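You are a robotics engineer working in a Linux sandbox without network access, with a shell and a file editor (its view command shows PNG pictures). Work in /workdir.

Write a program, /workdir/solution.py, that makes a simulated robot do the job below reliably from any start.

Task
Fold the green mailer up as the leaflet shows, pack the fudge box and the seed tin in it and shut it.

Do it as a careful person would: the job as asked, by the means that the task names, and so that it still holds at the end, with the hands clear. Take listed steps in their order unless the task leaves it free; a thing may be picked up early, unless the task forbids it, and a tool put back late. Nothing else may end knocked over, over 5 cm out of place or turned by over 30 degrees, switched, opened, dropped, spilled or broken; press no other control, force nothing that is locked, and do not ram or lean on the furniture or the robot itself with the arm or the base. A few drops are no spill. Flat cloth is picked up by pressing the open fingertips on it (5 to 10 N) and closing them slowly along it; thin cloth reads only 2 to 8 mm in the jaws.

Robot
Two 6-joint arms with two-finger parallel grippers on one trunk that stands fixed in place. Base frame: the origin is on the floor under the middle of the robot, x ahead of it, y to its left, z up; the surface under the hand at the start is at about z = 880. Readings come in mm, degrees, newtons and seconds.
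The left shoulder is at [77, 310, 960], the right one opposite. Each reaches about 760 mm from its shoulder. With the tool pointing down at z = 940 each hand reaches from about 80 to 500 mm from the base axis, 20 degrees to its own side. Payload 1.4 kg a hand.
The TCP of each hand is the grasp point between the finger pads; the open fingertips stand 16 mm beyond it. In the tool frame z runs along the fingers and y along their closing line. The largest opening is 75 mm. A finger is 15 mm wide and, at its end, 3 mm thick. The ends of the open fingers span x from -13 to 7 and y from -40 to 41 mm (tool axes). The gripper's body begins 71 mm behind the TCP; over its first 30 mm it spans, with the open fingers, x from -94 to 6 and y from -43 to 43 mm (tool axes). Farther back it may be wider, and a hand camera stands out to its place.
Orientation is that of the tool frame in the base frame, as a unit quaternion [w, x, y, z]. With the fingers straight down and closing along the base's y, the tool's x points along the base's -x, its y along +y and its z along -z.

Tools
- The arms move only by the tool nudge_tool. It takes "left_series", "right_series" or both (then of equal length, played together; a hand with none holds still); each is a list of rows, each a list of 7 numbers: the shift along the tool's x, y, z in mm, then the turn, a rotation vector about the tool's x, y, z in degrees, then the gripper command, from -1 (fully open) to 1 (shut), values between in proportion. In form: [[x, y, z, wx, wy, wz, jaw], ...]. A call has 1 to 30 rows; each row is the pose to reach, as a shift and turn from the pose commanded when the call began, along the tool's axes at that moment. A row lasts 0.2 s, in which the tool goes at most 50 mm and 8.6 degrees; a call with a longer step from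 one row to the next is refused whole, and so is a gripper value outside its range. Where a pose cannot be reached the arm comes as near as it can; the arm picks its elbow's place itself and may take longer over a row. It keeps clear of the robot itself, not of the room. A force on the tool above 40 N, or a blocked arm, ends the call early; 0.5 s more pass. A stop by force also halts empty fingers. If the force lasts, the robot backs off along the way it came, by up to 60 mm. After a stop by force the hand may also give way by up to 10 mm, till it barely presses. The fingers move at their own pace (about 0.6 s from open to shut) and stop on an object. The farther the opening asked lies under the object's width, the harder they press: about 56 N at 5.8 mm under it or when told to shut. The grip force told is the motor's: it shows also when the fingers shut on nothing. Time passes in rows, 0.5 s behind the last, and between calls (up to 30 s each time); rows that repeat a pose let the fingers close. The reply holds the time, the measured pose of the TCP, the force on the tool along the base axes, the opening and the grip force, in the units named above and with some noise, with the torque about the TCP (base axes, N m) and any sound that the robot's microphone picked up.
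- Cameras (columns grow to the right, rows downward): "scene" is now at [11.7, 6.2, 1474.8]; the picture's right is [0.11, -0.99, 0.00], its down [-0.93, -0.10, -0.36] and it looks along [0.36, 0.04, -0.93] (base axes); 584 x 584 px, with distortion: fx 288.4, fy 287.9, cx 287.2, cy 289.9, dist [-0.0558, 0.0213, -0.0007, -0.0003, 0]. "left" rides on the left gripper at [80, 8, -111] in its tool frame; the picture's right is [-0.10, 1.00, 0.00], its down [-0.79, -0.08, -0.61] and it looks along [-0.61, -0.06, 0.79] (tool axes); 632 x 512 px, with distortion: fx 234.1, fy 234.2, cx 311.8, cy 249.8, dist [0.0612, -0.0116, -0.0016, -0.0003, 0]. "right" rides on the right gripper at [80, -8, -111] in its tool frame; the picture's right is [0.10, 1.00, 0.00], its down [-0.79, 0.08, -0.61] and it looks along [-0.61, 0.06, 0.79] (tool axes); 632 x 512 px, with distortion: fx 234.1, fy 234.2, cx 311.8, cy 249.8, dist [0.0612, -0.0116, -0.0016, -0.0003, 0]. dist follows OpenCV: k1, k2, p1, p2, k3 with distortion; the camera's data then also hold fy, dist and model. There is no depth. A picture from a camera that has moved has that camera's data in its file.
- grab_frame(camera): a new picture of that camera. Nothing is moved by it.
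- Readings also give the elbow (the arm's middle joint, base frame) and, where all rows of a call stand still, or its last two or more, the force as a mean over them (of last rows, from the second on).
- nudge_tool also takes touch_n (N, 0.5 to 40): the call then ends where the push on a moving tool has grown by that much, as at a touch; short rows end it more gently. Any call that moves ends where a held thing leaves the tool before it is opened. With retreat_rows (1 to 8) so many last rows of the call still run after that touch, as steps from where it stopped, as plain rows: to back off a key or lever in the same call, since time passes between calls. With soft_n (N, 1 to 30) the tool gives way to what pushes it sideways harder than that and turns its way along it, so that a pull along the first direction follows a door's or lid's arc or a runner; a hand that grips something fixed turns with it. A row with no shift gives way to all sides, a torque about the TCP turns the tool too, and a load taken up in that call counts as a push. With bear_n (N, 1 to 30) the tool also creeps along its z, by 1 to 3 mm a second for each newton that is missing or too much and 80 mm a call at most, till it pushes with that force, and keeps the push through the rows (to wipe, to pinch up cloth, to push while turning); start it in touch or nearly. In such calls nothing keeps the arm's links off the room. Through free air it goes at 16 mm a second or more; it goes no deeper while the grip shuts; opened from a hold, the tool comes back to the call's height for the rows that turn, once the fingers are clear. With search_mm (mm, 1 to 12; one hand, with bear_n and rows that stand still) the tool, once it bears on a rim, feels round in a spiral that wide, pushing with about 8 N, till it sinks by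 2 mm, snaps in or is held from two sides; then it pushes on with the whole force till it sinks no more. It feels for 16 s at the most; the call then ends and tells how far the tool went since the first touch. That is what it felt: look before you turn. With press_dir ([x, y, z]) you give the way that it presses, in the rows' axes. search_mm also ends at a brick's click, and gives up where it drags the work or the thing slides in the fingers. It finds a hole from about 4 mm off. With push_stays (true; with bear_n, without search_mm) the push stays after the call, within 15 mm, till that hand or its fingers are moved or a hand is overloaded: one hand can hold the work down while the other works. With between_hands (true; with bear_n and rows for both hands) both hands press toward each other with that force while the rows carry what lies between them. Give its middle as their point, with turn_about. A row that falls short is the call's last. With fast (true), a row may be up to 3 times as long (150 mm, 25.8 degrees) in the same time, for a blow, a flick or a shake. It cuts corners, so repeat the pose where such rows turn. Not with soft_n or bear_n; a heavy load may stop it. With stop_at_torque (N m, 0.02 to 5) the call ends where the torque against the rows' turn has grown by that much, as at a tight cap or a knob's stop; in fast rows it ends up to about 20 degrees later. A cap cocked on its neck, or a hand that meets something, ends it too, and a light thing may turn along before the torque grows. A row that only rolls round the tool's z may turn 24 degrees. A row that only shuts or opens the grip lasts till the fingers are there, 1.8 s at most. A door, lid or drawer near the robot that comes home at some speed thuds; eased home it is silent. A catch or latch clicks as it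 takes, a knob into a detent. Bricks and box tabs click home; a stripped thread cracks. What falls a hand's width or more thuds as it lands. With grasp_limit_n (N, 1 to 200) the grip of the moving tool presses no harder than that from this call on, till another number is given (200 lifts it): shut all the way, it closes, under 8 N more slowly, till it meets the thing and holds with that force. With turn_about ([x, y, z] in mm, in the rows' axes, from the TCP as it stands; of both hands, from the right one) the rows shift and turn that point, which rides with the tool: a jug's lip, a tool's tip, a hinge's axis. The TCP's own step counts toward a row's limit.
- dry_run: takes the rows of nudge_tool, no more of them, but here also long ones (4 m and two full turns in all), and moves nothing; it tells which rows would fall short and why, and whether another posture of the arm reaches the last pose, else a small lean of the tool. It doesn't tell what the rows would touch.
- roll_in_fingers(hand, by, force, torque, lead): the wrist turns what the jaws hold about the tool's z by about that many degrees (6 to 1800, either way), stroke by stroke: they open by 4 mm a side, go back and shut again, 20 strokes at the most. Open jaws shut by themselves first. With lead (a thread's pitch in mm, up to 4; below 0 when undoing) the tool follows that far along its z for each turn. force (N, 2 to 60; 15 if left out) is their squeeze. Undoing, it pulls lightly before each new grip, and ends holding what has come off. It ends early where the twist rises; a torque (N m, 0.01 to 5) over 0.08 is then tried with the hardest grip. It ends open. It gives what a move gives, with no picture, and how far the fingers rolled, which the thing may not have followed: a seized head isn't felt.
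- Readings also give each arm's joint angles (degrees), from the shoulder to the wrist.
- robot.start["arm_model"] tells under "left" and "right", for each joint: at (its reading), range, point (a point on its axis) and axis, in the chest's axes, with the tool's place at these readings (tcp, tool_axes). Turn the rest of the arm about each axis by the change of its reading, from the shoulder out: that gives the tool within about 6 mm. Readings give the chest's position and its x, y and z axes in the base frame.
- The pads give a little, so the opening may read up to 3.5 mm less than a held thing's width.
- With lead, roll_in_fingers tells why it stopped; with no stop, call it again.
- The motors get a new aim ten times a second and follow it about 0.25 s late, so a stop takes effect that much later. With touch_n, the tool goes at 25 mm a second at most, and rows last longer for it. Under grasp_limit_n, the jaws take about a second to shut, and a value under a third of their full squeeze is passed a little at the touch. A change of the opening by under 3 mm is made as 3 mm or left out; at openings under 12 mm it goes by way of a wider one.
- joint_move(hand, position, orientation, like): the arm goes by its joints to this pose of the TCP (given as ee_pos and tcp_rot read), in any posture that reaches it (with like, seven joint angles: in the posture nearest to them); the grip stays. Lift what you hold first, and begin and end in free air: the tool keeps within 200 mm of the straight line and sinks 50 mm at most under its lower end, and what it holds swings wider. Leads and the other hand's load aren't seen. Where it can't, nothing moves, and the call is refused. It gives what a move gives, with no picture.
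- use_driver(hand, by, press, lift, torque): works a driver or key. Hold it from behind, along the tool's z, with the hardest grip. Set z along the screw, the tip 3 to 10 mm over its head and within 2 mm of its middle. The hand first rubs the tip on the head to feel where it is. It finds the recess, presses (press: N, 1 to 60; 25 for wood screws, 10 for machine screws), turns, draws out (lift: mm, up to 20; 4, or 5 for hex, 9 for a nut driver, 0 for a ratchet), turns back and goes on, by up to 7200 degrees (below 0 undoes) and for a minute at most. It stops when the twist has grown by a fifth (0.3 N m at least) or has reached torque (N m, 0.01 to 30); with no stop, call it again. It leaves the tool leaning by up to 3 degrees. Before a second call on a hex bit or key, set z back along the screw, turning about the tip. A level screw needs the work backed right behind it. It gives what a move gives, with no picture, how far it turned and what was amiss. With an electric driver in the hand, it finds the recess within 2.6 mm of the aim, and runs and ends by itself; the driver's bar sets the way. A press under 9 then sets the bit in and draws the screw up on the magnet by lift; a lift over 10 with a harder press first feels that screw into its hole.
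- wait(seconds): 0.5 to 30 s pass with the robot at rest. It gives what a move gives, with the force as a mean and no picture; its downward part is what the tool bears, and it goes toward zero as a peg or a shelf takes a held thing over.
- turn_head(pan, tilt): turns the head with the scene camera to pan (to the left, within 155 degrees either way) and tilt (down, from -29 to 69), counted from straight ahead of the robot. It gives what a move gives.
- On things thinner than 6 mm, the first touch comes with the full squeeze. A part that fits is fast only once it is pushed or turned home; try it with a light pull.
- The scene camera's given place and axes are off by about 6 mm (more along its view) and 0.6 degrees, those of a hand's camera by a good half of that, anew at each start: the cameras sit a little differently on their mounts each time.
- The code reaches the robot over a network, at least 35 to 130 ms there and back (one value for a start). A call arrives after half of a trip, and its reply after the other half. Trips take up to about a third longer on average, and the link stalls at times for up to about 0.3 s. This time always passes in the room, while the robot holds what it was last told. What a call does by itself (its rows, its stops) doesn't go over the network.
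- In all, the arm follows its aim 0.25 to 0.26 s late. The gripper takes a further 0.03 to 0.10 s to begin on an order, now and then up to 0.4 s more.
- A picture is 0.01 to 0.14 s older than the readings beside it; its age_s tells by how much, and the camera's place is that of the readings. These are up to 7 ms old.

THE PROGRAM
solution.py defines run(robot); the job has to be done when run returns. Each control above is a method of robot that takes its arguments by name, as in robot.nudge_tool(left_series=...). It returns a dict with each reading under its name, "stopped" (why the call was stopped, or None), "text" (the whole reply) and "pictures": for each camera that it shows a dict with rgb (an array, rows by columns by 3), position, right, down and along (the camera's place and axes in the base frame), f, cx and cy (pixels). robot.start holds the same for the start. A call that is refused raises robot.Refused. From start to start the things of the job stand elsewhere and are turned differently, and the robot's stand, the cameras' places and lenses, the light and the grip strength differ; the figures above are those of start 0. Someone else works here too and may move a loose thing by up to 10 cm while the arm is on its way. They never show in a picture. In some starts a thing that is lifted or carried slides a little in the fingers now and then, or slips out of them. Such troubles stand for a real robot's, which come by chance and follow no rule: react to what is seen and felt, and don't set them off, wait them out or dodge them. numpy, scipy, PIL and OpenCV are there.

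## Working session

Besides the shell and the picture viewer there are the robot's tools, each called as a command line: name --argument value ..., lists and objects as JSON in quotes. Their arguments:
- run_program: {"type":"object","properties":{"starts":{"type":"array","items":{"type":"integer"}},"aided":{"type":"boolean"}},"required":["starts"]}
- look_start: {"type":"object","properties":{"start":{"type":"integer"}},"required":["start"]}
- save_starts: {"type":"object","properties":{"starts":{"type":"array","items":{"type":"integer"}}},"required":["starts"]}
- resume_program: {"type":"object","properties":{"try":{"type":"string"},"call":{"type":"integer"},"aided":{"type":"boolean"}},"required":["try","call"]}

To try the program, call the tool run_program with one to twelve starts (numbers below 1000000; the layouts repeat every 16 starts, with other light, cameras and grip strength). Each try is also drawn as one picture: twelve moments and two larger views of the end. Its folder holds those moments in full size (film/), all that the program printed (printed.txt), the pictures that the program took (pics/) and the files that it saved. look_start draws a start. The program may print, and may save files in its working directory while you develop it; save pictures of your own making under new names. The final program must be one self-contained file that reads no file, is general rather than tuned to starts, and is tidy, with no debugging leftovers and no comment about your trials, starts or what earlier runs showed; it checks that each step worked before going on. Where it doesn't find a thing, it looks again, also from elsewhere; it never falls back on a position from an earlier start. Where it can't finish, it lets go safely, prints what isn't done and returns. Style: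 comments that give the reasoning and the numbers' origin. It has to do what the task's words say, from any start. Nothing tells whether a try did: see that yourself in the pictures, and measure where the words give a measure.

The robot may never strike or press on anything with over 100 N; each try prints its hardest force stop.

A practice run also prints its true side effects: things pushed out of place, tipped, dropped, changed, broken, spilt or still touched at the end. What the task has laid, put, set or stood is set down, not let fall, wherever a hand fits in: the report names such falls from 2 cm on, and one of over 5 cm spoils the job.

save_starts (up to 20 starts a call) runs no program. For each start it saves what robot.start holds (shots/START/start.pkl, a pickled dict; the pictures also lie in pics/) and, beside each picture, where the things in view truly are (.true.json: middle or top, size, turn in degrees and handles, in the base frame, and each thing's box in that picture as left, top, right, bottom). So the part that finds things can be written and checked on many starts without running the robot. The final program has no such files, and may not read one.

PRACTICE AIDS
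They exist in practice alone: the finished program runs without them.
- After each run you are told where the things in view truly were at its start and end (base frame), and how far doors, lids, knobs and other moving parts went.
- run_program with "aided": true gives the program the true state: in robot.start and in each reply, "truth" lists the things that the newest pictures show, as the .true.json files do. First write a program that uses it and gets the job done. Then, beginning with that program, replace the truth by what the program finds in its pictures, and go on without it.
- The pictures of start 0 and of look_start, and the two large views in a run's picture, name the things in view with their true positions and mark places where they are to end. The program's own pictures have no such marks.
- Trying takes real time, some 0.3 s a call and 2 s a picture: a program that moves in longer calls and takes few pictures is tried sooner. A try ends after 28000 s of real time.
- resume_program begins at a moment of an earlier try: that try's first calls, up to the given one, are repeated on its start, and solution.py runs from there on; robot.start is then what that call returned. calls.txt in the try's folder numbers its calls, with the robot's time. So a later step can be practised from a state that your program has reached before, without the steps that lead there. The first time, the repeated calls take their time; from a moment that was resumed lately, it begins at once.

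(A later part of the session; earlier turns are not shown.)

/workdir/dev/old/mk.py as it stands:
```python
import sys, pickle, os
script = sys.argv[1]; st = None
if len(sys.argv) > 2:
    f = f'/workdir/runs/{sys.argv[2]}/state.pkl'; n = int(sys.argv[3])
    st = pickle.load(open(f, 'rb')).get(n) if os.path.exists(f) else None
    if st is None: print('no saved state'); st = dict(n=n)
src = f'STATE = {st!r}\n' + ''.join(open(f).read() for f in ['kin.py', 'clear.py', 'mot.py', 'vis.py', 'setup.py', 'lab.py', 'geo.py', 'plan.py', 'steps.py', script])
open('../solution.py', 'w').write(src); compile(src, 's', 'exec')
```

```bash
cd /workdir; cat src/c_mailer.py; cat src/e_motion.py; ls -d tries/*090* 2>/dev/null || ls
```

```text
# ------------------------------------------------------------------------------------ mailer

CARD = 2.9  # thickness


class Panel:
    """One stiff piece of the blank: the crease that joins it to its parent, and its outline."""

    def __init__(self, parent, hinge, axis, outline):
        self.parent, self.hinge, self.axis = parent, np.array([*hinge, CARD / 2]), axis
        corners = np.array(outline, np.float32)
        if cv2.contourArea(corners, oriented=True) < 0:
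            corners = corners[::-1].copy()
        rim, along = [], []
        for a, b in zip(corners, np.roll(corners, -1, axis=0)):
            length = np.linalg.norm(b - a)
            count = int(length / 6) + 1
            rim += [a + (b - a) * (k + 0.5) / count for k in range(count)]
            along += [(b - a) / length] * count
        (u0, v0), (u1, v1) = corners.min(0), corners.max(0)
        grid = [p for p in product(np.arange(u0 + 4, u1, 9), np.arange(v0 + 4, v1, 9))
                if cv2.pointPolygonTest(corners, (float(p[0]), float(p[1])), False) > 0]
        self.corners, self.rim, self.cloud = (
            np.insert(np.array(p, float), 2, CARD / 2, axis=1) for p in (corners, rim, rim + grid))
        self.along = np.insert(np.array(along, float), 2, 0, axis=1)


def die_cut():
    """The panels as they lie flat, measured in hand-camera pictures. Parents come first."""
    def whole(half):
        return half + [(-u, v) for u, v in half[::-1]]

    notch = [(4, -120.8), (9, -124.8), (11, -131)]
    panels = {
        # While the back wall is bent but little, the lid outweighs the base and tips it up.
        'base': Panel(None, (0, 66.5), -U, whole([(108.4, -66.5), (108.4, 66.5)])),
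        'front': Panel('base', (0, -66.5), -U, whole(notch + [(105, -131), (105, -66.5)])),
        'back': Panel('base', (0, 66.5), U, whole([(105, 66.5), (105, 131.5)])),
        'lid': Panel('back', (0, 131.5), U, whole([(97.3, 131.5), (97.3, 261.5)])),
        'flap': Panel('lid', (0, 261.5), U,
                      whole([(91.7, 261.5), (91.7, 301), (86, 315), (71, 322)]))}
    for side, sign in (('left', -1), ('right', 1)):
        for name, parent, outline in (
                ('front ear', 'front',
                 [(105, -129.3), (143, -126.3), (167, -112.7), (167, -69.7), (105, -69.7)]),
                ('back ear', 'back',
                 [(105, 69.7), (167, 69.7), (167, 113), (143, 126.7), (105, 129.6)]),
                ('outer wall', 'base',
                 [(108.4, -67.6), (173.4, -67.6), (173.4, 67.6), (108.4, 67.6)]),
                ('wall top', side + ' outer wall',
                 [(173.4, -63.3), (180, -63.3), (180, 63.3), (173.4, 63.3)]),
                ('inner wall', side + ' wall top',
                 [(180, -63), (243.2, -60.4), (243.2, 60.4), (180, 63)]),
                ('wing', 'lid', [(97.3, 135.3), (112, 139.7), (125.2, 149.7), (136, 162.5),
                                 (152.5, 189.5), (152.5, 236.7), (97.3, 255.6)])):
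            panels[f'{side} {name}'] = Panel(parent, (sign * outline[0][0], 0), -sign * V,
                                             [(sign * u, v) for u, v in outline])
    return panels


PANELS = die_cut()
SIDE = ('outer wall', 'wall top', 'inner wall')


def folded(name, folds):
    """The motion that takes a panel from the flat blank to where these fold angles put it."""
    if name is None:
        return np.eye(4)
    panel = PANELS[name]
    return folded(panel.parent, folds) @ about(panel.hinge, panel.axis, folds.get(name, 0))


class Box(NamedTuple):
    """The mailer's pose on the table and the angle of each crease (0: flat)."""
    pose: np.ndarray
    folds: dict

    def frames(self):
        frames = {None: self.pose}
        for name, panel in PANELS.items():
            frames[name] = frames[panel.parent] @ about(panel.hinge, panel.axis,
                                                        self.folds.get(name, 0))
        return [frames[name] for name in PANELS]

    def cloud(self):
        return np.vstack([apply(F, p.cloud) for F, p in zip(self.frames(), PANELS.values())])

    def bent(self, folds):
        return Box(self.pose, {**self.folds, **folds})

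    def slid(self, du, dv, angle):
        return Box(self.pose @ level(du, dv, 0, angle), self.folds)

    def aim(self, arm, tip, axes, gap=0, force=(0, 0, 0)):
        """An aim from the point between the fingertips, the tool's axes and a force in the box
        frame. They are written for the right hand and mirrored for the left one."""
        mirror = np.array([-arm.side, 1, 1])
        axes = mirror[:, None] * axes * [1, -arm.side, 1]
        return Aim(self.pose @ pose(axes, mirror * tip - TIP * axes[:, 2]), gap,
                   self.pose[:3, :3] @ (mirror * force))


# ------------------------------------------------------------------------------------ motion

def plan_route(arm, first, last, room):
    """Rows of joint angles from first to last that keep the hand's balls 28 mm from everything,
    or less near the two ends. room gives each ball's clearance for rows of angles."""
    lever = np.array([7, 7, 6, 5, 3.5, 2.5])  # mm that a degree of each joint moves the hand
    at_first, at_last = room(np.array([first, last]))

    def trace(via, step):
        corners = np.vstack([first, via, last])
        way = np.cumsum(np.r_[0, np.linalg.norm(np.diff(corners, axis=0) * lever, axis=1) + 1e-6])
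        along = np.linspace(0, way[-1], int(way[-1] / step) + 3)
        return np.column_stack([np.interp(along, way, q) for q in corners.T]), along

    def judge(via):
        angles, along = trace(via, 22)
        gain = 0.2 * along[:, None]
        wanted = np.minimum(28, np.minimum(at_first + gain, at_last + gain[::-1]))
        short = np.maximum(wanted - room(angles), 0).max(1)
        return along[-1] + 2 * (short**2).sum(), short.max(), via

    # Three corners are shaken at random: now as detours of the tool, now as small changes.
    rng = np.random.default_rng(0)
    ends = arm.chain([first, last])[0]
    cost, short, via = judge(first + np.outer([.2, .5, .8], last - first))
    for k in range(1200):
        if short < 4 and (k == 0 or k > 330):
            break
        if k % 400 < 120:
            shares = np.sort(rng.choice([0, .25, .5, .75, 1], 3))
            detours = rng.uniform([-130, -60, 0], [40, 60, 150]) * rng.random((3, 1))
            trial = [arm.solve(shift(d) @ between(*ends, s))[0] for s, d in zip(shares, detours)]
        else:
            corners = np.vstack([first, via, last])
            straighter = ((corners[:-2] + corners[2:]) / 2 - via) * rng.random(6)
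            shake = rng.normal(size=6) * rng.choice([12, 35, 90]) / lever
            trial = via + (shake if k % 2 else straighter) * rng.choice([0, .5, 1], size=(3, 1))
        cost, short, via = min((cost, short, via), judge(np.clip(trial, arm.LOW + 4, arm.HIGH - 4)),
                               key=lambda verdict: verdict[0])
    if short > 18:
        raise Trouble(f'there is no free way for the {arm.name} hand')
    return trace(via, 4)[0]


class Body:
    """The robot: moves its two arms round the mailer and takes its pictures."""

    def __init__(self, robot):
        self.robot, self.reply = robot, robot.start
        self.left, self.right = self.arms = [Arm(name, robot.start) for name in ('left', 'right')]
        self.tints = find_tints(robot.start['pictures'])
        self.scene_error = np.eye(4)
        self.clicks = 0
        # Until it is found, only the height counts: that of an ordinary table.
        self.box = Box(level(400, 150, 740, -90), {})

    def other(self, arm):
        return self.right if arm is self.left else self.left

    def width(self, arm):
        return self.reply[arm.name + '_width']

    def upward_force(self, arm):
        return self.reply[arm.name + '_force'][2]

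    def lag(self, arm):
        """How far the fingertips stand off their aim; in free air the height is good to 1 mm."""
        return apply(arm.true_pose(arm.read(self.reply)), TIP * Z) - apply(arm.aim.pose, TIP * Z)

    def picture(self, camera):
        return View(self.robot.grab_frame(camera=camera)['pictures'][camera], self.tints[camera])

    def view(self, arm=None):
        """A picture of an arm's camera or of the scene camera, from where that truly is."""
        view = self.picture(arm.name if arm else 'scene')
        view.pose = arm.true_camera(view.pose) if arm else view.pose @ self.scene_error
        return view

    def ease(self, stance):
        """The least room that the aims of a stance (by arm) leave: degrees to a joint's limit, or
        mm to the robot itself, or from the table to all of the hand behind the fingers."""
        rooms, balls = [], {arm: (np.zeros((1, 3)), 0) for arm in self.arms}
        for arm, aim in stance.items():
            angles, margin = arm.angles_for(aim)
            (centres,), radii = arm.balls(angles, aim.gap)
            balls[arm] = centres, radii
            rooms += [margin - 5 if margin > 0 else -99,
                      (centres[:, 2] - radii)[8:].min() - self.box.pose[2, 3]]
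        return min(rooms + [self_clearance(*balls[arm], balls[self.other(arm)]).min()
                            for arm in stance])

    def clear_of_mailer(self, arm, aim):
        (centres,), radii = arm.balls(arm.angles_for(aim)[0], aim.gap)
        return (cKDTree(self.box.cloud()).query(centres)[0] - radii).min() > 6

    def choose(self, options, stances, least=-5, ample=10):
        """The first option whose stances leave ample room, or else the one that leaves most. The
        room may be a little below 0, because the balls are about 5 mm bigger than the hand."""
        best, most = None, least
        for option in options:
            room = np.inf
            for stance in stances(option):
                room = min(room, self.ease(stance))
                if room <= most:
                    break
            else:
                best, most = option, room
                if most > ample:
                    break
        if best is None:
            raise Trouble('it is out of reach')
        return best

    def play(self, rows, **options):
        """Send rows of aims (by arm); the shorter series holds its last aim."""
        count = max(map(len, rows.values()))
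        rows = {arm: aims + aims[-1:] * (count - len(aims)) for arm, aims in rows.items()}
        commands = {arm: [arm.command_for(aim) for aim in aims] for arm, aims in rows.items()}
        for first in range(0, count, 30):
            part = range(first, min(first + 30, count))
            self.reply = self.robot.nudge_tool(**options, **{
                arm.name + '_series': [[*to_six(inv(arm.command) @ commands[arm][k]).tolist(),
                                        float(1 - 2 * rows[arm][k].gap / OPEN)] for k in part]
                for arm in rows})
            for arm in rows:
                arm.aim, arm.command = rows[arm][part[-1]], commands[arm][part[-1]]
            self.clicks += self.reply['text'].count('click')
            if self.reply['stopped'] or 'out of reach' in self.reply['text']:
                # The robot now counts rows from where the hands have got to, the idle one too.
                aims = {arm: [arm.aim] for arm in self.arms}
                for arm in self.arms if self.reply['stopped'] else rows:
                    arm.command, arm.adrift = arm.read(self.reply), True
                    arm.aim = Aim(arm.true_pose(arm.command), arm.aim.gap)
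                # Jaws that slide along a panel look to the robot as if they had lost it.
                slid = re.search(r'row (\d+) .*held thing left', self.reply['text'])
                if not slid:
                    raise Trouble(self.reply['stopped'] or 'a hand fell short of its aim')
                aims.update({arm: rows[arm][first + int(slid[1]) - 1:] for arm in rows})
                return self.move(aims, **options)

    def move(self, ways, step=20, swing=7, hold=0, **options):
        """Take each arm straight through its aims, by at most step mm and swing degrees in a row
        (0.2 s), and stay for hold rows. An aim's opening is asked for all the way to it."""
        rows = {arm: [] for arm in ways}
        for arm, aims in ways.items():
            for last, aim in zip([arm.aim] + aims, aims):
                span = apart(arm.command_for(last), arm.command_for(aim))
                count = int((span / [step, swing]).max()) + 1
                rows[arm] += [Aim(between(last.pose, aim.pose, share), aim.gap,
                                  last.force + share * (aim.force - last.force))
                              for share in np.arange(1, count + 1) / count]
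        count = max(map(len, rows.values())) + hold
        self.play({arm: aims + aims[-1:] * (count - len(aims)) for arm, aims in rows.items()},
                  **options)

    def travel(self, arm, goal, load=()):
        """Take a hand through free air to a goal. load: balls that cover what it carries."""
        cloud = cKDTree(self.box.cloud()[::3])
        other = self.other(arm)
        (others,), other_radii = other.balls(other.solve(other.aim.pose)[0], other.aim.gap)
        gap = max(self.width(arm), goal.gap)

        def room(angles):
            centres, radii = arm.balls(angles, gap, load)
            # Besides the mailer: the goods on the table (30 mm high), and the room to the right
            # of the table and behind the work, where the counter and the leaflet stand.
            to_things = np.min([cloud.query(centres, distance_upper_bound=90)[0],
                                centres[..., 2] - self.box.pose[2, 3] - 30,
                                to_block(centres, [-999, -999, 0], [999, -470, 960]),
                                to_block(centres, [680, -999, 0], [999, 999, 1000])], axis=0)
            to_self = self_clearance(centres, radii, (others[::2], other_radii[::2]))
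            return np.minimum(to_things - radii, to_self + 13)

        arm.command_for(goal)  # raises if it is out of reach
        poses = arm.chain(plan_route(arm, arm.solve(arm.aim.pose)[0], arm.solve(goal.pose)[0],
                                     room))[0]
        # Fast rows of up to 70 mm and 17 degrees, with a soft start and end.
        way = np.cumsum([0] + [(apart(*pair) / [70, 17]).max() for pair in zip(poses, poses[1:])])
        time = np.linspace(0, 1, int(way[-1] * 1.25) + 3)[1:-1]
        stations = way[-1] * (0.55 * time + 0.45 * (1 - np.cos(np.pi * time)) / 2)
        # The jaws do not close before they are clear of whatever they have let go.
        rows = [Aim(poses[k], goal.gap if way[k] > 1.5 else max(goal.gap, arm.aim.gap))
                for k in np.searchsorted(way, stations)]
        self.play({arm: rows + [goal] * 2}, fast=True)
        if arm.adrift or np.linalg.norm(self.lag(arm)) > 15:
            # Only this call takes a pose outright, so it brings the two commands together again.
            x, y, z, w = Rotation.from_matrix(arm.command[:3, :3]).as_quat().tolist()
            self.reply = self.robot.joint_move(
                hand=arm.name, position=arm.command[:3, 3].tolist(), orientation=[w, x, y, z],
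                like=self.reply[arm.name + '_joint angles'])
            arm.adrift = False

    def release(self, arm, gap=38):
        """Stop pressing, open the jaws and draw the hand back along its fingers."""
        # Folded card that the jaws have squeezed springs apart as they open.
        gap = max(gap, arm.aim.gap or self.width(arm) + 24)
        loose = Aim(arm.aim.pose, min(gap, OPEN))
        back, up = self.choose([(60, 5), (45, 25), (20, 50), (0, 5)],
                               lambda way: [{arm: loose.withdrawn(*way)}])
        self.move({arm: [loose] * 3 + [loose.withdrawn(back, up)]}, step=25, grasp_limit_n=200)


dev
pics
runs
shots
solution.py
src
start0
v
```

```bash
cd /workdir; ls runs | tail -30; ls runs/090_start117 runs/090_start117/pics | head -20; ls runs/090_start117/pics | grep -E '^(33[0-9]|32[0-9])'; grep -n "^33[0-9]" runs/090_start117/calls.txt | cut -c1-300; cat dev/mont.py | head -30
```

```text
079_start110
079_start111
080_start9
081_start112
081_start113
081_start114
081_start115
081_start116
081_start117
081_start118
081_start119
081_start125
081_start126
081_start65
081_start68
087_start9
088_start113
089_start113
090_start117
090_start120
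090_start121
090_start122
090_start123
090_start124
090_start127
090_start128
090_start130
090_start131
090_start132
090_start257
runs/090_start117:
calls.txt
film
film.png
log.txt
looks.pkl
pics
printed.txt
solution.py
state.pkl

runs/090_start117/pics:
000_left.json
000_left.png
000_right.json
000_right.png
000_scene.json
000_scene.png
006_scene.json
006_scene.png
320_scene.json
320_scene.png
321_left.json
321_left.png
322_right.json
322_right.png
328_scene.json
328_scene.png
329_left.json
329_left.png
330_right.json
330_right.png
331_scene.json
331_scene.png
334_scene.json
334_scene.png
335_left.json
335_left.png
336_right.json
336_right.png
330:330 481.5 s nudge_tool
331:331 483.5 s nudge_tool
332:332 486.0 s nudge_tool
333:333 486.0 s grab_frame
334:334 486.1 s grab_frame
335:335 486.2 s grab_frame
336:336 490.6 s nudge_tool
337:337 491.8 s nudge_tool
338:338 493.2 s nudge_tool
339:339 497.0 s nudge_tool
import sys
from PIL import Image, ImageDraw
out=sys.argv[1]; cols=int(sys.argv[2]); sc=float(sys.argv[3]); fs=sys.argv[4:]
ims=[Image.open(f).convert('RGB') for f in fs]
w=int(max(i.width for i in ims)*sc); h=int(max(i.height for i in ims)*sc)
rows=(len(ims)+cols-1)//cols
W=Image.new('RGB',(w*cols,h*rows))
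for k,(im,f) in enumerate(zip(ims,fs)):
    im=im.resize((int(im.width*sc),int(im.height*sc)),Image.LANCZOS)
    ImageDraw.Draw(im).text((3,3),f.split('/')[-1],fill=(255,0,255))
    W.paste(im,(w*(k%cols),h*(k//cols)))
W.save(out)
```

```bash
cd /workdir; ls runs/090_start117/pics | tr '\n' ' '; echo; P=runs/090_start117/pics; python3 dev/mont.py /tmp/v.png 3 1.0 $P/328_scene.png $P/329_left.png $P/330_right.png $P/334_scene.png $P/335_left.png $P/336_right.png; cat dev/mk.py; cat dev/wrap.py
```

```text
000_left.json 000_left.png 000_right.json 000_right.png 000_scene.json 000_scene.png 006_scene.json 006_scene.png 008_left.json 008_left.png 011_left.json 011_left.png 013_left.json 013_left.png 015_left.json 015_left.png 018_left.json 018_left.png 022_right.json 022_right.png 024_right.json 024_right.png 026_right.json 026_right.png 029_right.json 029_right.png 031_right.json 031_right.png 033_scene.json 033_scene.png 036_scene.json 036_scene.png 037_left.json 037_left.png 038_right.json 038_right.png 048_scene.json 048_scene.png 049_left.json 049_left.png 050_right.json 050_right.png 054_scene.json 054_scene.png 055_left.json 055_left.png 056_right.json 056_right.png 089_scene.json 089_scene.png 090_left.json 090_left.png 091_right.json 091_right.png 093_scene.json 093_scene.png 094_left.json 094_left.png 095_right.json 095_right.png 103_scene.json 103_scene.png 104_left.json 104_left.png 105_right.json 105_right.png 114_scene.json 114_scene.png 115_left.json 115_left.png 116_right.json 116_right.png 120_scene.json 120_scene.png 121_left.json 121_left.png 122_right.json 122_right.png 132_scene.json 132_scene.png 133_left.json 133_left.png 134_right.json 134_right.png 136_scene.json 136_scene.png 137_left.json 137_left.png 138_right.json 138_right.png 143_scene.json 143_scene.png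 144_left.json 144_left.png 145_right.json 145_right.png 154_scene.json 154_scene.png 155_left.json 155_left.png 156_right.json 156_right.png 158_scene.json 158_scene.png 159_left.json 159_left.png 160_right.json 160_right.png 164_scene.json 164_scene.png 165_left.json 165_left.png 166_right.json 166_right.png 175_scene.json 175_scene.png 176_left.json 176_left.png 177_right.json 177_right.png 179_scene.json 179_scene.png 180_left.json 180_left.png 181_right.json 181_right.png 185_scene.json 185_scene.png 186_left.json 186_left.png 187_right.json 187_right.png 194_scene.json 194_scene.png 195_left.json 195_left.png 196_right.json 196_right.png 199_scene.json 199_scene.png 200_left.json 200_left.png 201_right.json 201_right.png 213_scene.json 213_scene.png 214_left.json 214_left.png 215_right.json 215_right.png 217_scene.json 217_scene.png 218_left.json 218_left.png 219_right.json 219_right.png 223_scene.json 223_scene.png 224_left.json 224_left.png 225_right.json 225_right.png 229_scene.json 229_scene.png 230_left.json 230_left.png 231_right.json 231_right.png 233_scene.json 233_scene.png 234_left.json 234_left.png 235_right.json 235_right.png 240_scene.json 240_scene.png 241_left.json 241_left.png 242_right.json 242_right.png 254_scene.json 254_scene.png 255_left.json 255_left.png 256_right.json 256_right.png 257_scene.json 257_scene.png 260_scene.json 260_scene.png 261_left.json 261_left.png 262_right.json 262_right.png 268_scene.json 268_scene.png 269_left.json 269_left.png 270_right.json 270_right.png 272_right.json 272_right.png 278_scene.json 278_scene.png 279_left.json 279_left.png 280_right.json 280_right.png 286_scene.json 286_scene.png 287_left.json 287_left.png 288_right.json 288_right.png 289_scene.json 289_scene.png 290_scene.json 290_scene.png 292_right.json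 292_right.png 307_scene.json 307_scene.png 308_left.json 308_left.png 309_right.json 309_right.png 310_scene.json 310_scene.png 312_right.json 312_right.png 314_right.json 314_right.png 320_scene.json 320_scene.png 321_left.json 321_left.png 322_right.json 322_right.png 328_scene.json 328_scene.png 329_left.json 329_left.png 330_right.json 330_right.png 331_scene.json 331_scene.png 334_scene.json 334_scene.png 335_left.json 335_left.png 336_right.json 336_right.png 342_scene.json 342_scene.png 343_left.json 343_left.png 344_right.json 344_right.png 346_scene.json 346_scene.png 347_left.json 347_left.png 348_right.json 348_right.png 351_scene.json 351_scene.png 352_left.json 352_left.png 353_right.json 353_right.png 359_scene.json 359_scene.png 360_left.json 360_left.png 361_right.json 361_right.png 383_scene.json 383_scene.png 384_left.json 384_left.png 385_right.json 385_right.png 391_scene.json 391_scene.png 392_left.json 392_left.png 393_right.json 393_right.png 399_scene.json 399_scene.png 400_left.json 400_left.png 401_right.json 401_right.png 407_scene.json 407_scene.png 408_left.json 408_left.png 409_right.json 409_right.png 415_scene.json 415_scene.png 416_left.json 416_left.png 417_right.json 417_right.png 423_scene.json 423_scene.png 424_left.json 424_left.png 425_right.json 425_right.png 431_scene.json 431_scene.png 432_left.json 432_left.png 433_right.json 433_right.png 
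"""mk.py final | mk.py LAST [try:step ...]"""
import sys, glob, pickle, zlib, base64
src = ''.join(open(f).read() + '\n' for f in sorted(glob.glob('/workdir/src/[a-z]_*.py')))
import re
src = re.sub(r'\n{4,}', '\n\n\n', src).rstrip() + '\n'
if sys.argv[1] != 'final':
    states = []
    extra = ''.join(open(a).read() for a in sys.argv[2:] if a.endswith('.py'))
    for a in [a for a in sys.argv[2:] if not a.endswith('.py')]:
        t, k = a.split(':'); d = pickle.load(open(f'/workdir/runs/{t}/state.pkl', 'rb'))[int(k)]; states.append(d); print(t, 'call', d['n'])
    blob = base64.b64encode(zlib.compress(pickle.dumps(states))).decode() if states else ''
    src += open('/workdir/dev/wrap.py').read() + f'\nLAST = {int(sys.argv[1])}\nSTATES = {blob!r}\n' + extra
compile(src, 's', 'exec'); open('/workdir/solution.py', 'w').write(src)

# ======================================================================== development wrapper
import builtins, pickle, sys, time, zlib, base64, traceback
np.set_printoptions(precision=1, suppress=True, linewidth=250)
NAMES = {'front wall': 'front', 'back wall': 'back', 'lid': 'lid', 'tuck flap': 'flap'}
for _w in ('left', 'right'):
    NAMES.update({f'{_w} {k}': f'{_w} {k}' for k in ('front ear', 'back ear', 'outer wall', 'wall top', 'inner wall')}); NAMES[f'{_w} lid wing'] = f'{_w} wing'
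SHORT = {n: 'TILT' if n == 'base' else ''.join(w[0] for w in n.split()).upper() if ' ' in n else n[:2].upper() for n in PANELS}
def log(*a):
    with open('log.txt', 'a') as f: builtins.print(*a, file=f)
def print(*a): log('!!', *a); builtins.print(*a)
FINE = 1.5
def ints(v): return '[' + ' '.join(f'{x:.1f}' if FINE < 1 else str(int(round(x))) for x in v) + ']'

class Spy:
    def __init__(s, robot):
        s.robot, s.start, s.Refused, s.n, s.p = robot, robot.start, robot.Refused, 0, None
        s.ang, s.shown, s.things, s.t, s.pending = {}, {}, {}, robot.start['t'], None; s.note(robot.start)
    def note(s, r):
        s.t = r.get('t', s.t); s.fresh = set()
        for t in r.get('truth', []):
            s.things[t['name']] = t
            if 'now' in t and t['name'][13:] in NAMES: s.ang[NAMES[t['name'][13:]]] = t['now']; s.fresh.add(NAMES[t['name'][13:]])
    def flush(s):
        if not s.pending: return
        (n, where, r, hands), s.pending = s.pending, None; p = s.p; Mi = inv(p.box.pose); out = f'[{n} {r["t"]:.0f}] {where}'
        for arm in p.arms:
            if arm.name in hands:
                at = apply(Mi @ arm.true_pose(arm.read(r)), TIP * Z)
                out += f" {arm.name[0]}{ints(at)} d{ints(apply(Mi @ arm.aim.pose, TIP * Z) - at)} F{ints(Mi[:3, :3] @ r[arm.name + '_force'])} w{r[arm.name + '_width']:.1f}" + (f"/{r[arm.name + '_finger_force']:.0f}" if r[arm.name + '_finger_force'] > 2 else '')
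        m = s.things.get('green mailer')
        if m:
            ms = f" M{ints(m['centre'])}{m['yaw']:.0f}".replace('.0', '') + (f"/{m['tilt']}" if m.get('tilt') else '')
            if ms != s.__dict__.get('ms'): out += ms; s.ms = ms
        for k, a in s.ang.items():
            if abs(a - s.shown.get(k, 0)) > FINE: out += f' {SHORT[k]}={a:.{int(FINE < 1)}f}'; s.shown[k] = a
        log(out)
        extra = [l for l in r['text'].split('\n') if not l.startswith(('t:', 'stops so far', 'left_', 'right_', 'chest', 'head', 'truth')) and 'joints allow' not in l]
        if extra: log('   >>', ' | '.join(extra)[:330])
    def __getattr__(s, name):
        def call(**k):
            s.flush(); f = sys._getframe(1); chain = []
            while f and f.f_code.co_name != 'run':
                if f.f_code.co_name not in ('play', 'move', 'step', '<lambda>', 'call'): chain.append(f'{f.f_code.co_name}:{f.f_lineno}' if not chain else f.f_code.co_name)
                f = f.f_back
            try: r = getattr(s.robot, name)(**k)
            except s.Refused as e: log('   REFUSED', name, chain, e); raise
            finally: s.n += 1
            s.note(r)
            if name != 'grab_frame': s.pending = (s.n, '<'.join(chain[:2]), r, [h for h in ('left', 'right') if h + '_series' in k or k.get('hand') == h])
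            return r
        return call

GOES = 7
class Dev(Packer):
    def step(s, what, action, done):
        n = [0]
        def counted():
            n[0] += 1
            if n[0] > GOES: raise RuntimeError('no more goes')
            action()
        super().step(what, counted, done)
    def picture(s, camera):
        v = super().picture(camera); v.tag = (s.robot.n, camera); return v
    def view(s, arm=None):
        v = super().view(arm); s.taken.append((v.tag, v.pose.copy())); return v
    def look(s):
        s.taken = []; before, seen = s.box, s.seen; G = [s.box.folds, s.seen, {**s.box.folds, **s.sprung}]; G = [f for k, f in enumerate(G) if f not in G[:k]]; t0 = time.time(); super().look(); r = s.robot; m = r.things.get('green mailer')
        where = sys._getframe(1).f_code.co_name; out = f'   look {r.n} {where} moved{to_six(inv(before.pose) @ s.box.pose)[[0, 1, 5]]}'
        if m: out += f" err{to_six(inv(level(*m['centre'][:2], 740, m['yaw'])) @ s.box.pose)[[0, 1, 5]]}"
        for k in PANELS:
            if before.folds.get(k, 0) != seen.get(k, 0) or (m and abs(s.fold(k) - r.ang.get(k, 0)) > 5): out += f' {SHORT[k]}={s.fold(k):.0f}/{r.ang.get(k, 0):.0f}'
        log(out + f' {time.time() - t0:.0f}s')
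        s.looks.append(dict(guesses=G, n=r.n, where=where, views=list(s.taken), pose=before.pose, folds=before.folds, seen=seen, truth=dict(r.ang), M=m, out=tuple(s.box), things={k: r.things.get(k) for k in GOODS}))
        pickle.dump(s.looks, open('looks.pkl', 'wb'))
    def save(s, k):
        d = dict(k=k, n=s.robot.n, arms=[dict(errors=a.errors, command=a.command, mount=a.mount, aim=tuple(a.aim), adrift=a.adrift) for a in s.arms], box=tuple(s.box), ang=dict(s.robot.ang),
                 clicked=[a.name for a in s.clicked], rest={n: v for n, v in s.__dict__.items() if n not in ('clicked', 'robot', 'reply', 'left', 'right', 'arms', 'box', 'table', 'looks', 'states', 'taken')}, table=(s.table.centre, np.clip(s.table.map, 0, 60).astype(np.uint8)), t=s.robot.t)
        s.states[k] = d; pickle.dump(s.states, open('state.pkl', 'wb'))
    def load(s, d):
        for a, e in zip(s.arms, d['arms']): a.__dict__.update(e); a.aim = Aim(*e['aim'])
        s.box = Box(*d['box']); s.__dict__.update(d['rest']); s.table = Table.__new__(Table); s.table.centre, s.table.map = d['table'][0], d['table'][1].astype(np.float32)
        s.clicked = {a for a in s.arms if a.name in d.get('clicked', ['right'] * (d['k'] > 5) + ['left'] * (d['k'] > 6))}
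        s.robot.n = d['n']; s.robot.ang = {**d['ang'], **s.robot.ang}; s.robot.shown = dict(s.robot.ang)

def run(robot):
    spy = Spy(robot); first = 0
    if STATES:
        states = pickle.loads(zlib.decompress(base64.b64decode(STATES)))
        d = min(states, key=lambda d: np.abs(d['arms'][0]['command'][:3, 3] - robot.start['left_ee_pos']).sum() + abs(d['t'] - robot.start['t']) * 10)
        spy.start = dict(robot.start, pictures={h: dict(right=U, down=V, along=Z, position=Z) for h in ("left", "right")}); globals()["find_tints"] = lambda pictures: dict(scene=1, left=1, right=1)
    p = spy.p = Dev(spy); p.looks, p.states, p.taken = [], {}, []
    try:
        if STATES: p.load(d); first = d['k']
        else:
            p.get_ready(); spy.flush(); m = spy.things.get('green mailer')
            log('CAL', *[a.errors.round(1).tolist() for a in p.arms], m and to_six(inv(level(*m['centre'][:2], 740, m['yaw'])) @ p.box.pose))
        if 'experiment' in globals(): experiment(p); spy.flush(); return
        for k, step in enumerate(p.steps()):
            if first <= k <= LAST:
                spy.flush(); log(f'== {k} {step[0]} from call {spy.n} t={spy.t:.0f}'); p.save(k); p.step(*step)
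        spy.flush(); log(f'== {LAST + 1} end from call {spy.n} t={spy.t:.0f}'); p.save(LAST + 1)
    except Exception as e:
        spy.flush(); log('FAILED', traceback.format_exc().splitlines()[-1], [f'{f.name}:{f.lineno}' for f in traceback.extract_tb(e.__traceback__)][1:])
```

View /tmp/v.png

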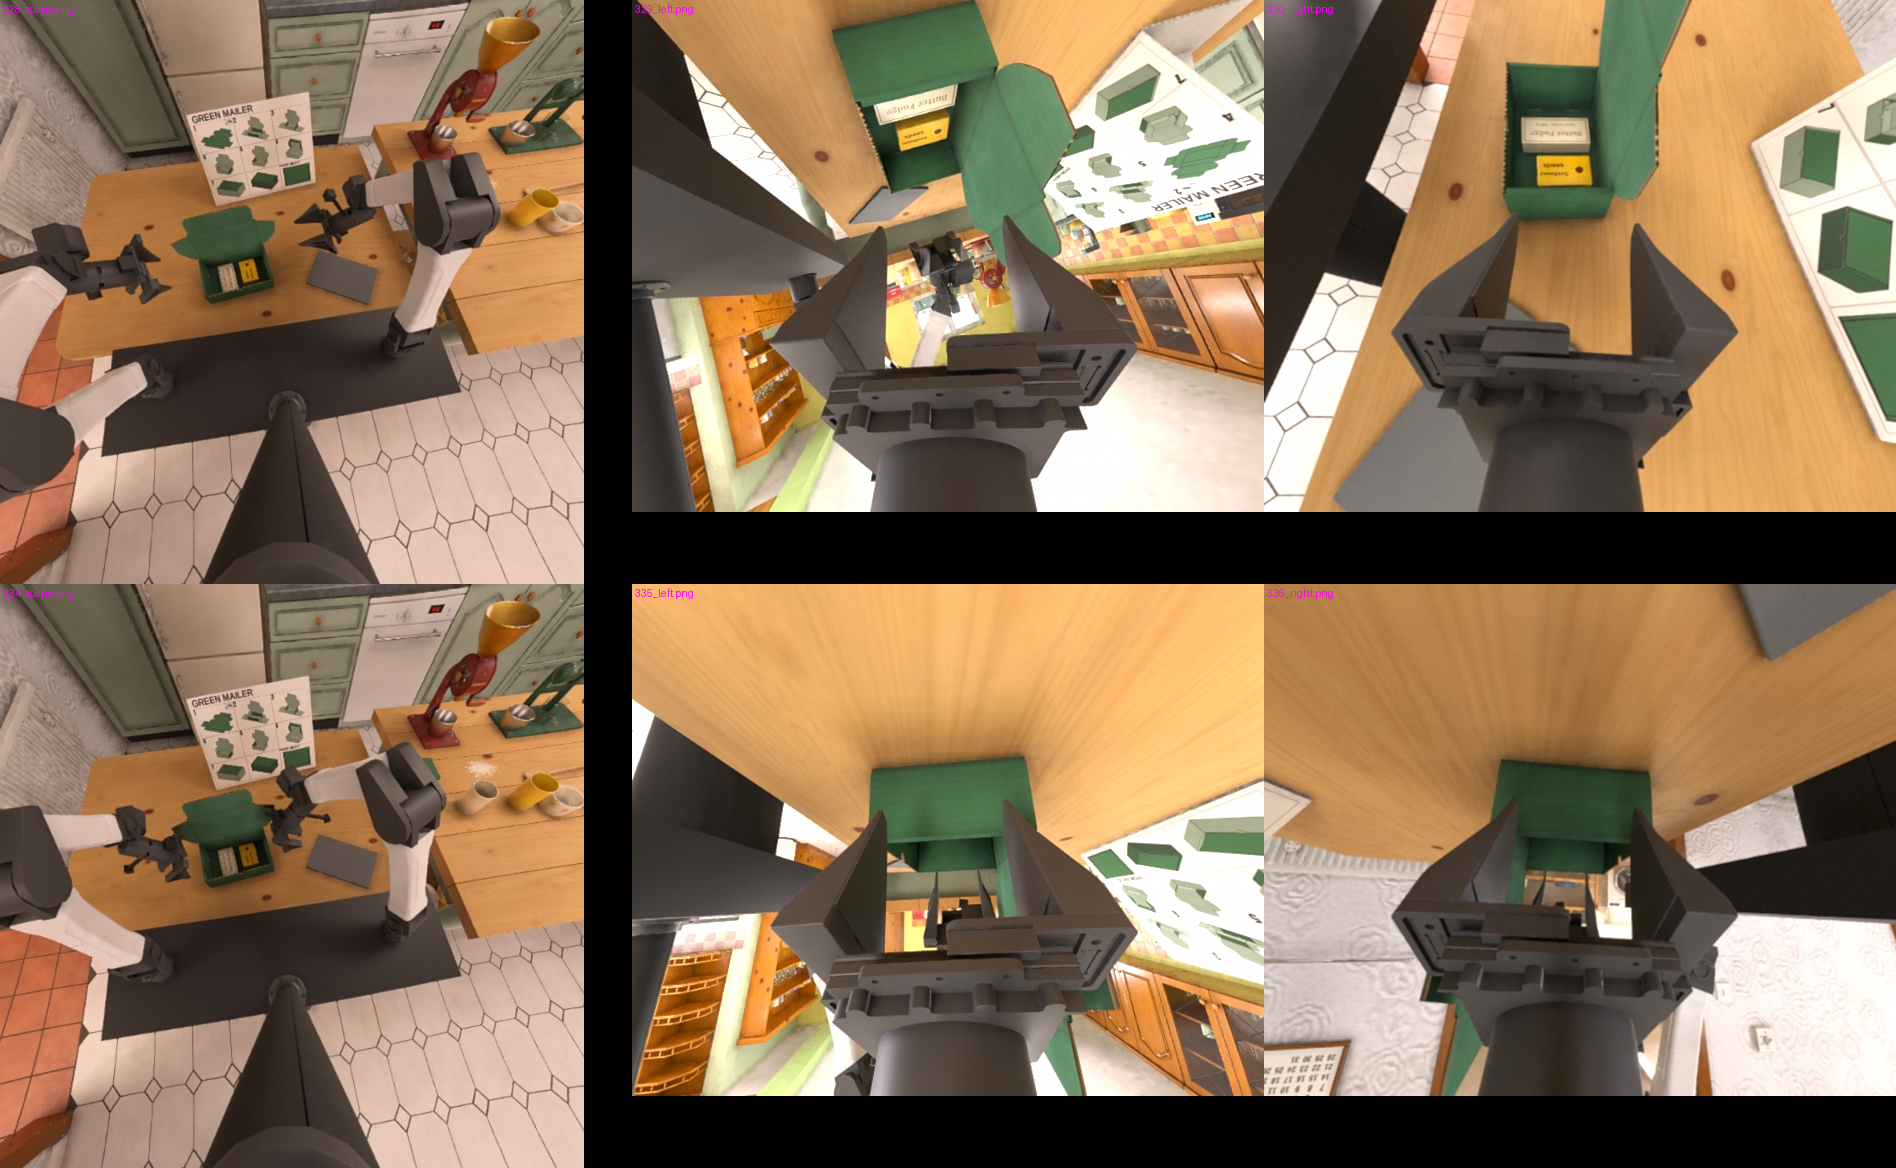

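```bash
cd /workdir; P=runs/090_start117/pics; python3 dev/mont.py /tmp/v.png 3 1.0 $P/351_scene.png $P/352_left.png $P/353_right.png $P/359_scene.png $P/360_left.png $P/361_right.png; for r in 090_start120 090_start122 090_start124 090_start127 090_start128 090_start130 090_start131 090_start132 090_start257 081_start112 081_start113; do echo $r; dev/L $r 9 9 200 | grep -A4 "release" | grep -E "look|take_wing" | head -4; done
```

```text
090_start120
   look 330 approach moved[-3.   0.7 -1.6] err[ 1.5 -0.4  0.6] LFE=81/90 LBE=81/90 RFE=80/90 RBE=80/90 RW=171/172
[331 483] take_wing:1700<fold_lid_edges l[-103 62 125] d[3 -1 4] F[-2 -2 0] w62.2 M[371 45 742]-91 LW=87
[332 484] take_wing:1702<fold_lid_edges l[-69 59 123] d[1 2 5] F[-2 -2 -1] w62.2 LW=130
[333 486] take_wing:1703<fold_lid_edges l[-69 66 125] d[1 1 4] F[-2 -4 1] w6.3/50 M[373 46 742]-91 LW=172
090_start122
   look 303 approach moved[-2.2  1.4 -1.4] err[-0.2 -0.9 -0.1] LI=4/-2 FL=-5/1 LFE=82/90 LBE=82/90 LWT=74/80 RFE=81/90 RBE=81/90 RW=173/172
[304 458] take_wing:1700<fold_lid_edges l[-103 60 125] d[3 -1 3] F[-5 4 -3] w62.0 M[373 46 741]-91 LW=86
[305 459] take_wing:1702<fold_lid_edges l[-70 57 124] d[2 2 4] F[-2 3 -1] w62.3 M[373 46 742]-91 LW=125
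[306 461] take_wing:1703<fold_lid_edges l[-70 63 127] d[2 2 1] F[-2 -3 1] w5.9/54 M[373 46 742]-90 LW=172
090_start124
   look 301 approach moved[-3.3  1.  -1.8] err[1.3 0.2 0.3] LFE=81/90 LBE=81/90 LWT=73/80 RFE=81/90 RBE=81/90 RIW=109/97 RW=169/172
[302 477] take_wing:1700<fold_lid_edges l[-102 61 124] d[2 1 4] F[-4 3 -1] w62.0 M[371 44 741]-91 LW=90
[303 478] take_wing:1702<fold_lid_edges l[-71 59 124] d[3 3 5] F[-3 4 -2] w62.0 M[372 44 742]-92 LW=129
[304 480] take_wing:1703<fold_lid_edges l[-70 68 126] d[2 0 3] F[-3 3 0] w5.9/51 M[375 44 741]-92 LW=172
090_start127
   look 301 approach moved[-3.2  1.3 -1.8] err[ 0.3 -0.2  0.2] LFE=81/90 LBE=80/90 RFE=83/90 RBE=82/90 RW=170/172
[302 457] take_wing:1700<fold_lid_edges l[-102 61 124] d[2 -1 4] F[-4 3 -2] w62.1 M[370 45 741]-91 LW=88
[303 458] take_wing:1702<fold_lid_edges l[-71 57 123] d[3 2 5] F[-1 -4 0] w62.1 M[371 45 742]-92 LW=128
[304 460] take_wing:1703<fold_lid_edges l[-71 64 126] d[3 1 2] F[0 -3 1] w5.9/59 M[372 45 742]-91 LW=172
090_start128
   look 302 approach moved[-2.4  0.3 -1.7] err[ 1.  -0.2  0.2] LFE=81/90 LBE=80/90 RFE=81/90 RBE=82/90 RWT=74/82 RIW=109/98 RW=167/172
[303 456] take_wing:1700<fold_lid_edges l[-101 59 125] d[1 0 3] F[-3 3 -2] w62.2 M[371 47 741]-91 LW=90
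[304 457] take_wing:1702<fold_lid_edges l[-69 58 125] d[1 0 3] F[-4 3 -2] w62.2 M[371 47 742]-91 LW=129
[305 459] take_wing:1703<fold_lid_edges l[-69 64 126] d[1 1 2] F[-2 0 2] w6.2/56 LW=172
090_start130
   look 312 approach moved[-3.4  0.9 -1.9] err[ 1.  -1.5  0.1] LFE=80/90 LBE=80/90 LWT=75/81 RFE=84/90 RBE=82/90 RWT=66/81 RW=170/172
[313 468] take_wing:1700<fold_lid_edges l[-103 63 125] d[3 -2 4] F[-4 4 -2] w62.0 M[370 44 741]-91 LW=87
[314 470] take_wing:1702<fold_lid_edges l[-70 59 124] d[2 1 4] F[-3 3 -1] w62.0 M[372 44 742]-91 LW=130
[315 471] take_wing:1703<fold_lid_edges l[-69 66 127] d[1 1 2] F[-2 0 1] w6.2/58 M[374 45 742]-92 LW=172
090_start131
   look 332 approach moved[-2.   0.1 -1.9] err[-0.3 -1.4 -0.1] FL=-9/-1 LFE=80/90 LBE=81/90 LWT=72/81 LW=-9/-4 RFE=84/90 RBE=82/90 RIW=107/98 RW=175/172
[333 512] take_wing:1700<fold_lid_edges l[-102 58 126] d[2 -1 3] F[-3 3 -2] w61.9 M[369 48 742]-92 LW=86
[334 513] take_wing:1702<fold_lid_edges l[-70 56 125] d[2 1 3] F[-1 -1 1] w61.9 M[371 47 742]-92 LW=122
[335 514] take_wing:1703<fold_lid_edges l[-70 64 127] d[2 -1 1] F[-3 0 1] w5.8/58 M[369 47 742]-90 LW=172
090_start132
   look 302 approach moved[-2.5  0.4 -1.7] err[-2.1  0.3 -0.5] LFE=83/90 LBE=82/90 LWT=72/81 LIW=105/98 RFE=83/90 RBE=82/90 RWT=74/82 RIW=115/98 RW=172/172
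[303 450] take_wing:1700<fold_lid_edges l[-103 59 122] d[3 -1 6] F[-3 4 -2] w62.1 M[371 46 741]-91 LW=85
[304 452] take_wing:1702<fold_lid_edges l[-71 57 124] d[3 2 4] F[-3 2 -2] w62.1 M[371 46 742]-91 LW=123
[305 453] take_wing:1703<fold_lid_edges l[-70 64 126] d[2 0 3] F[-2 -1 1] w5.7/56 M[369 47 742]-91 LW=172
090_start257
   look 300 approach moved[-3.  -1.6 -1.5] err[-0.5  2.3  0.3] LFE=81/90 LBE=81/90 LWT=71/81 RFE=81/90 RBE=81/90 RW=165/172
[301 454] take_wing:1700<fold_lid_edges l[-103 59 126] d[3 0 3] F[-3 3 -2] w61.9 M[368 46 741]-92 LW=86
[302 455] take_wing:1702<fold_lid_edges l[-70 56 124] d[2 3 4] F[-3 3 -2] w62.3 M[369 46 742]-92 LW=126
[303 457] take_wing:1703<fold_lid_edges l[-71 65 127] d[3 0 2] F[-1 0 1] w5.7/53 LW=172
081_start112
   look 314 approach moved[-4.6  2.2 -1.8] err[ 0.5 -0.5  0.4] LFE=81/90 LBE=82/90 LWT=76/81 RFE=81/90 RBE=81/90 RIW=108/98 RW=172/172
[315 496] take_wing:1687<fold_lid_edges l[-102 63 125] d[2 0 4] F[-1 -2 0] w62.2 M[375 47 741]-92 LW=88
[316 498] take_wing:1689<fold_lid_edges l[-70 60 124] d[2 2 5] F[-2 2 -2] w62.2 M[375 47 742]-92 LW=128
[317 499] take_wing:1690<fold_lid_edges l[-69 67 127] d[1 2 2] F[-1 -5 0] w5.9/55 M[377 48 743]-91 LW=172
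081_start113
   look 308 approach moved[-2.9  0.6 -1.5] err[ 0.4 -1.  -0.2] LFE=81/90 LBE=81/90 LIW=107/98 RFE=81/90 RBE=81/90 RW=160/172
[309 456] take_wing:1687<fold_lid_edges l[-103 62 125] d[3 -1 4] F[-5 6 -2] w62.2 M[373 47 741]-91 LW=86
[310 457] take_wing:1689<fold_lid_edges l[-70 59 125] d[2 2 4] F[-3 4 -1] w62.2 M[373 46 742]-91 LW=127
[311 458] take_wing:1690<fold_lid_edges l[-70 67 126] d[2 0 2] F[-2 0 0] w5.9/53 M[374 47 742]-91 LW=172
```

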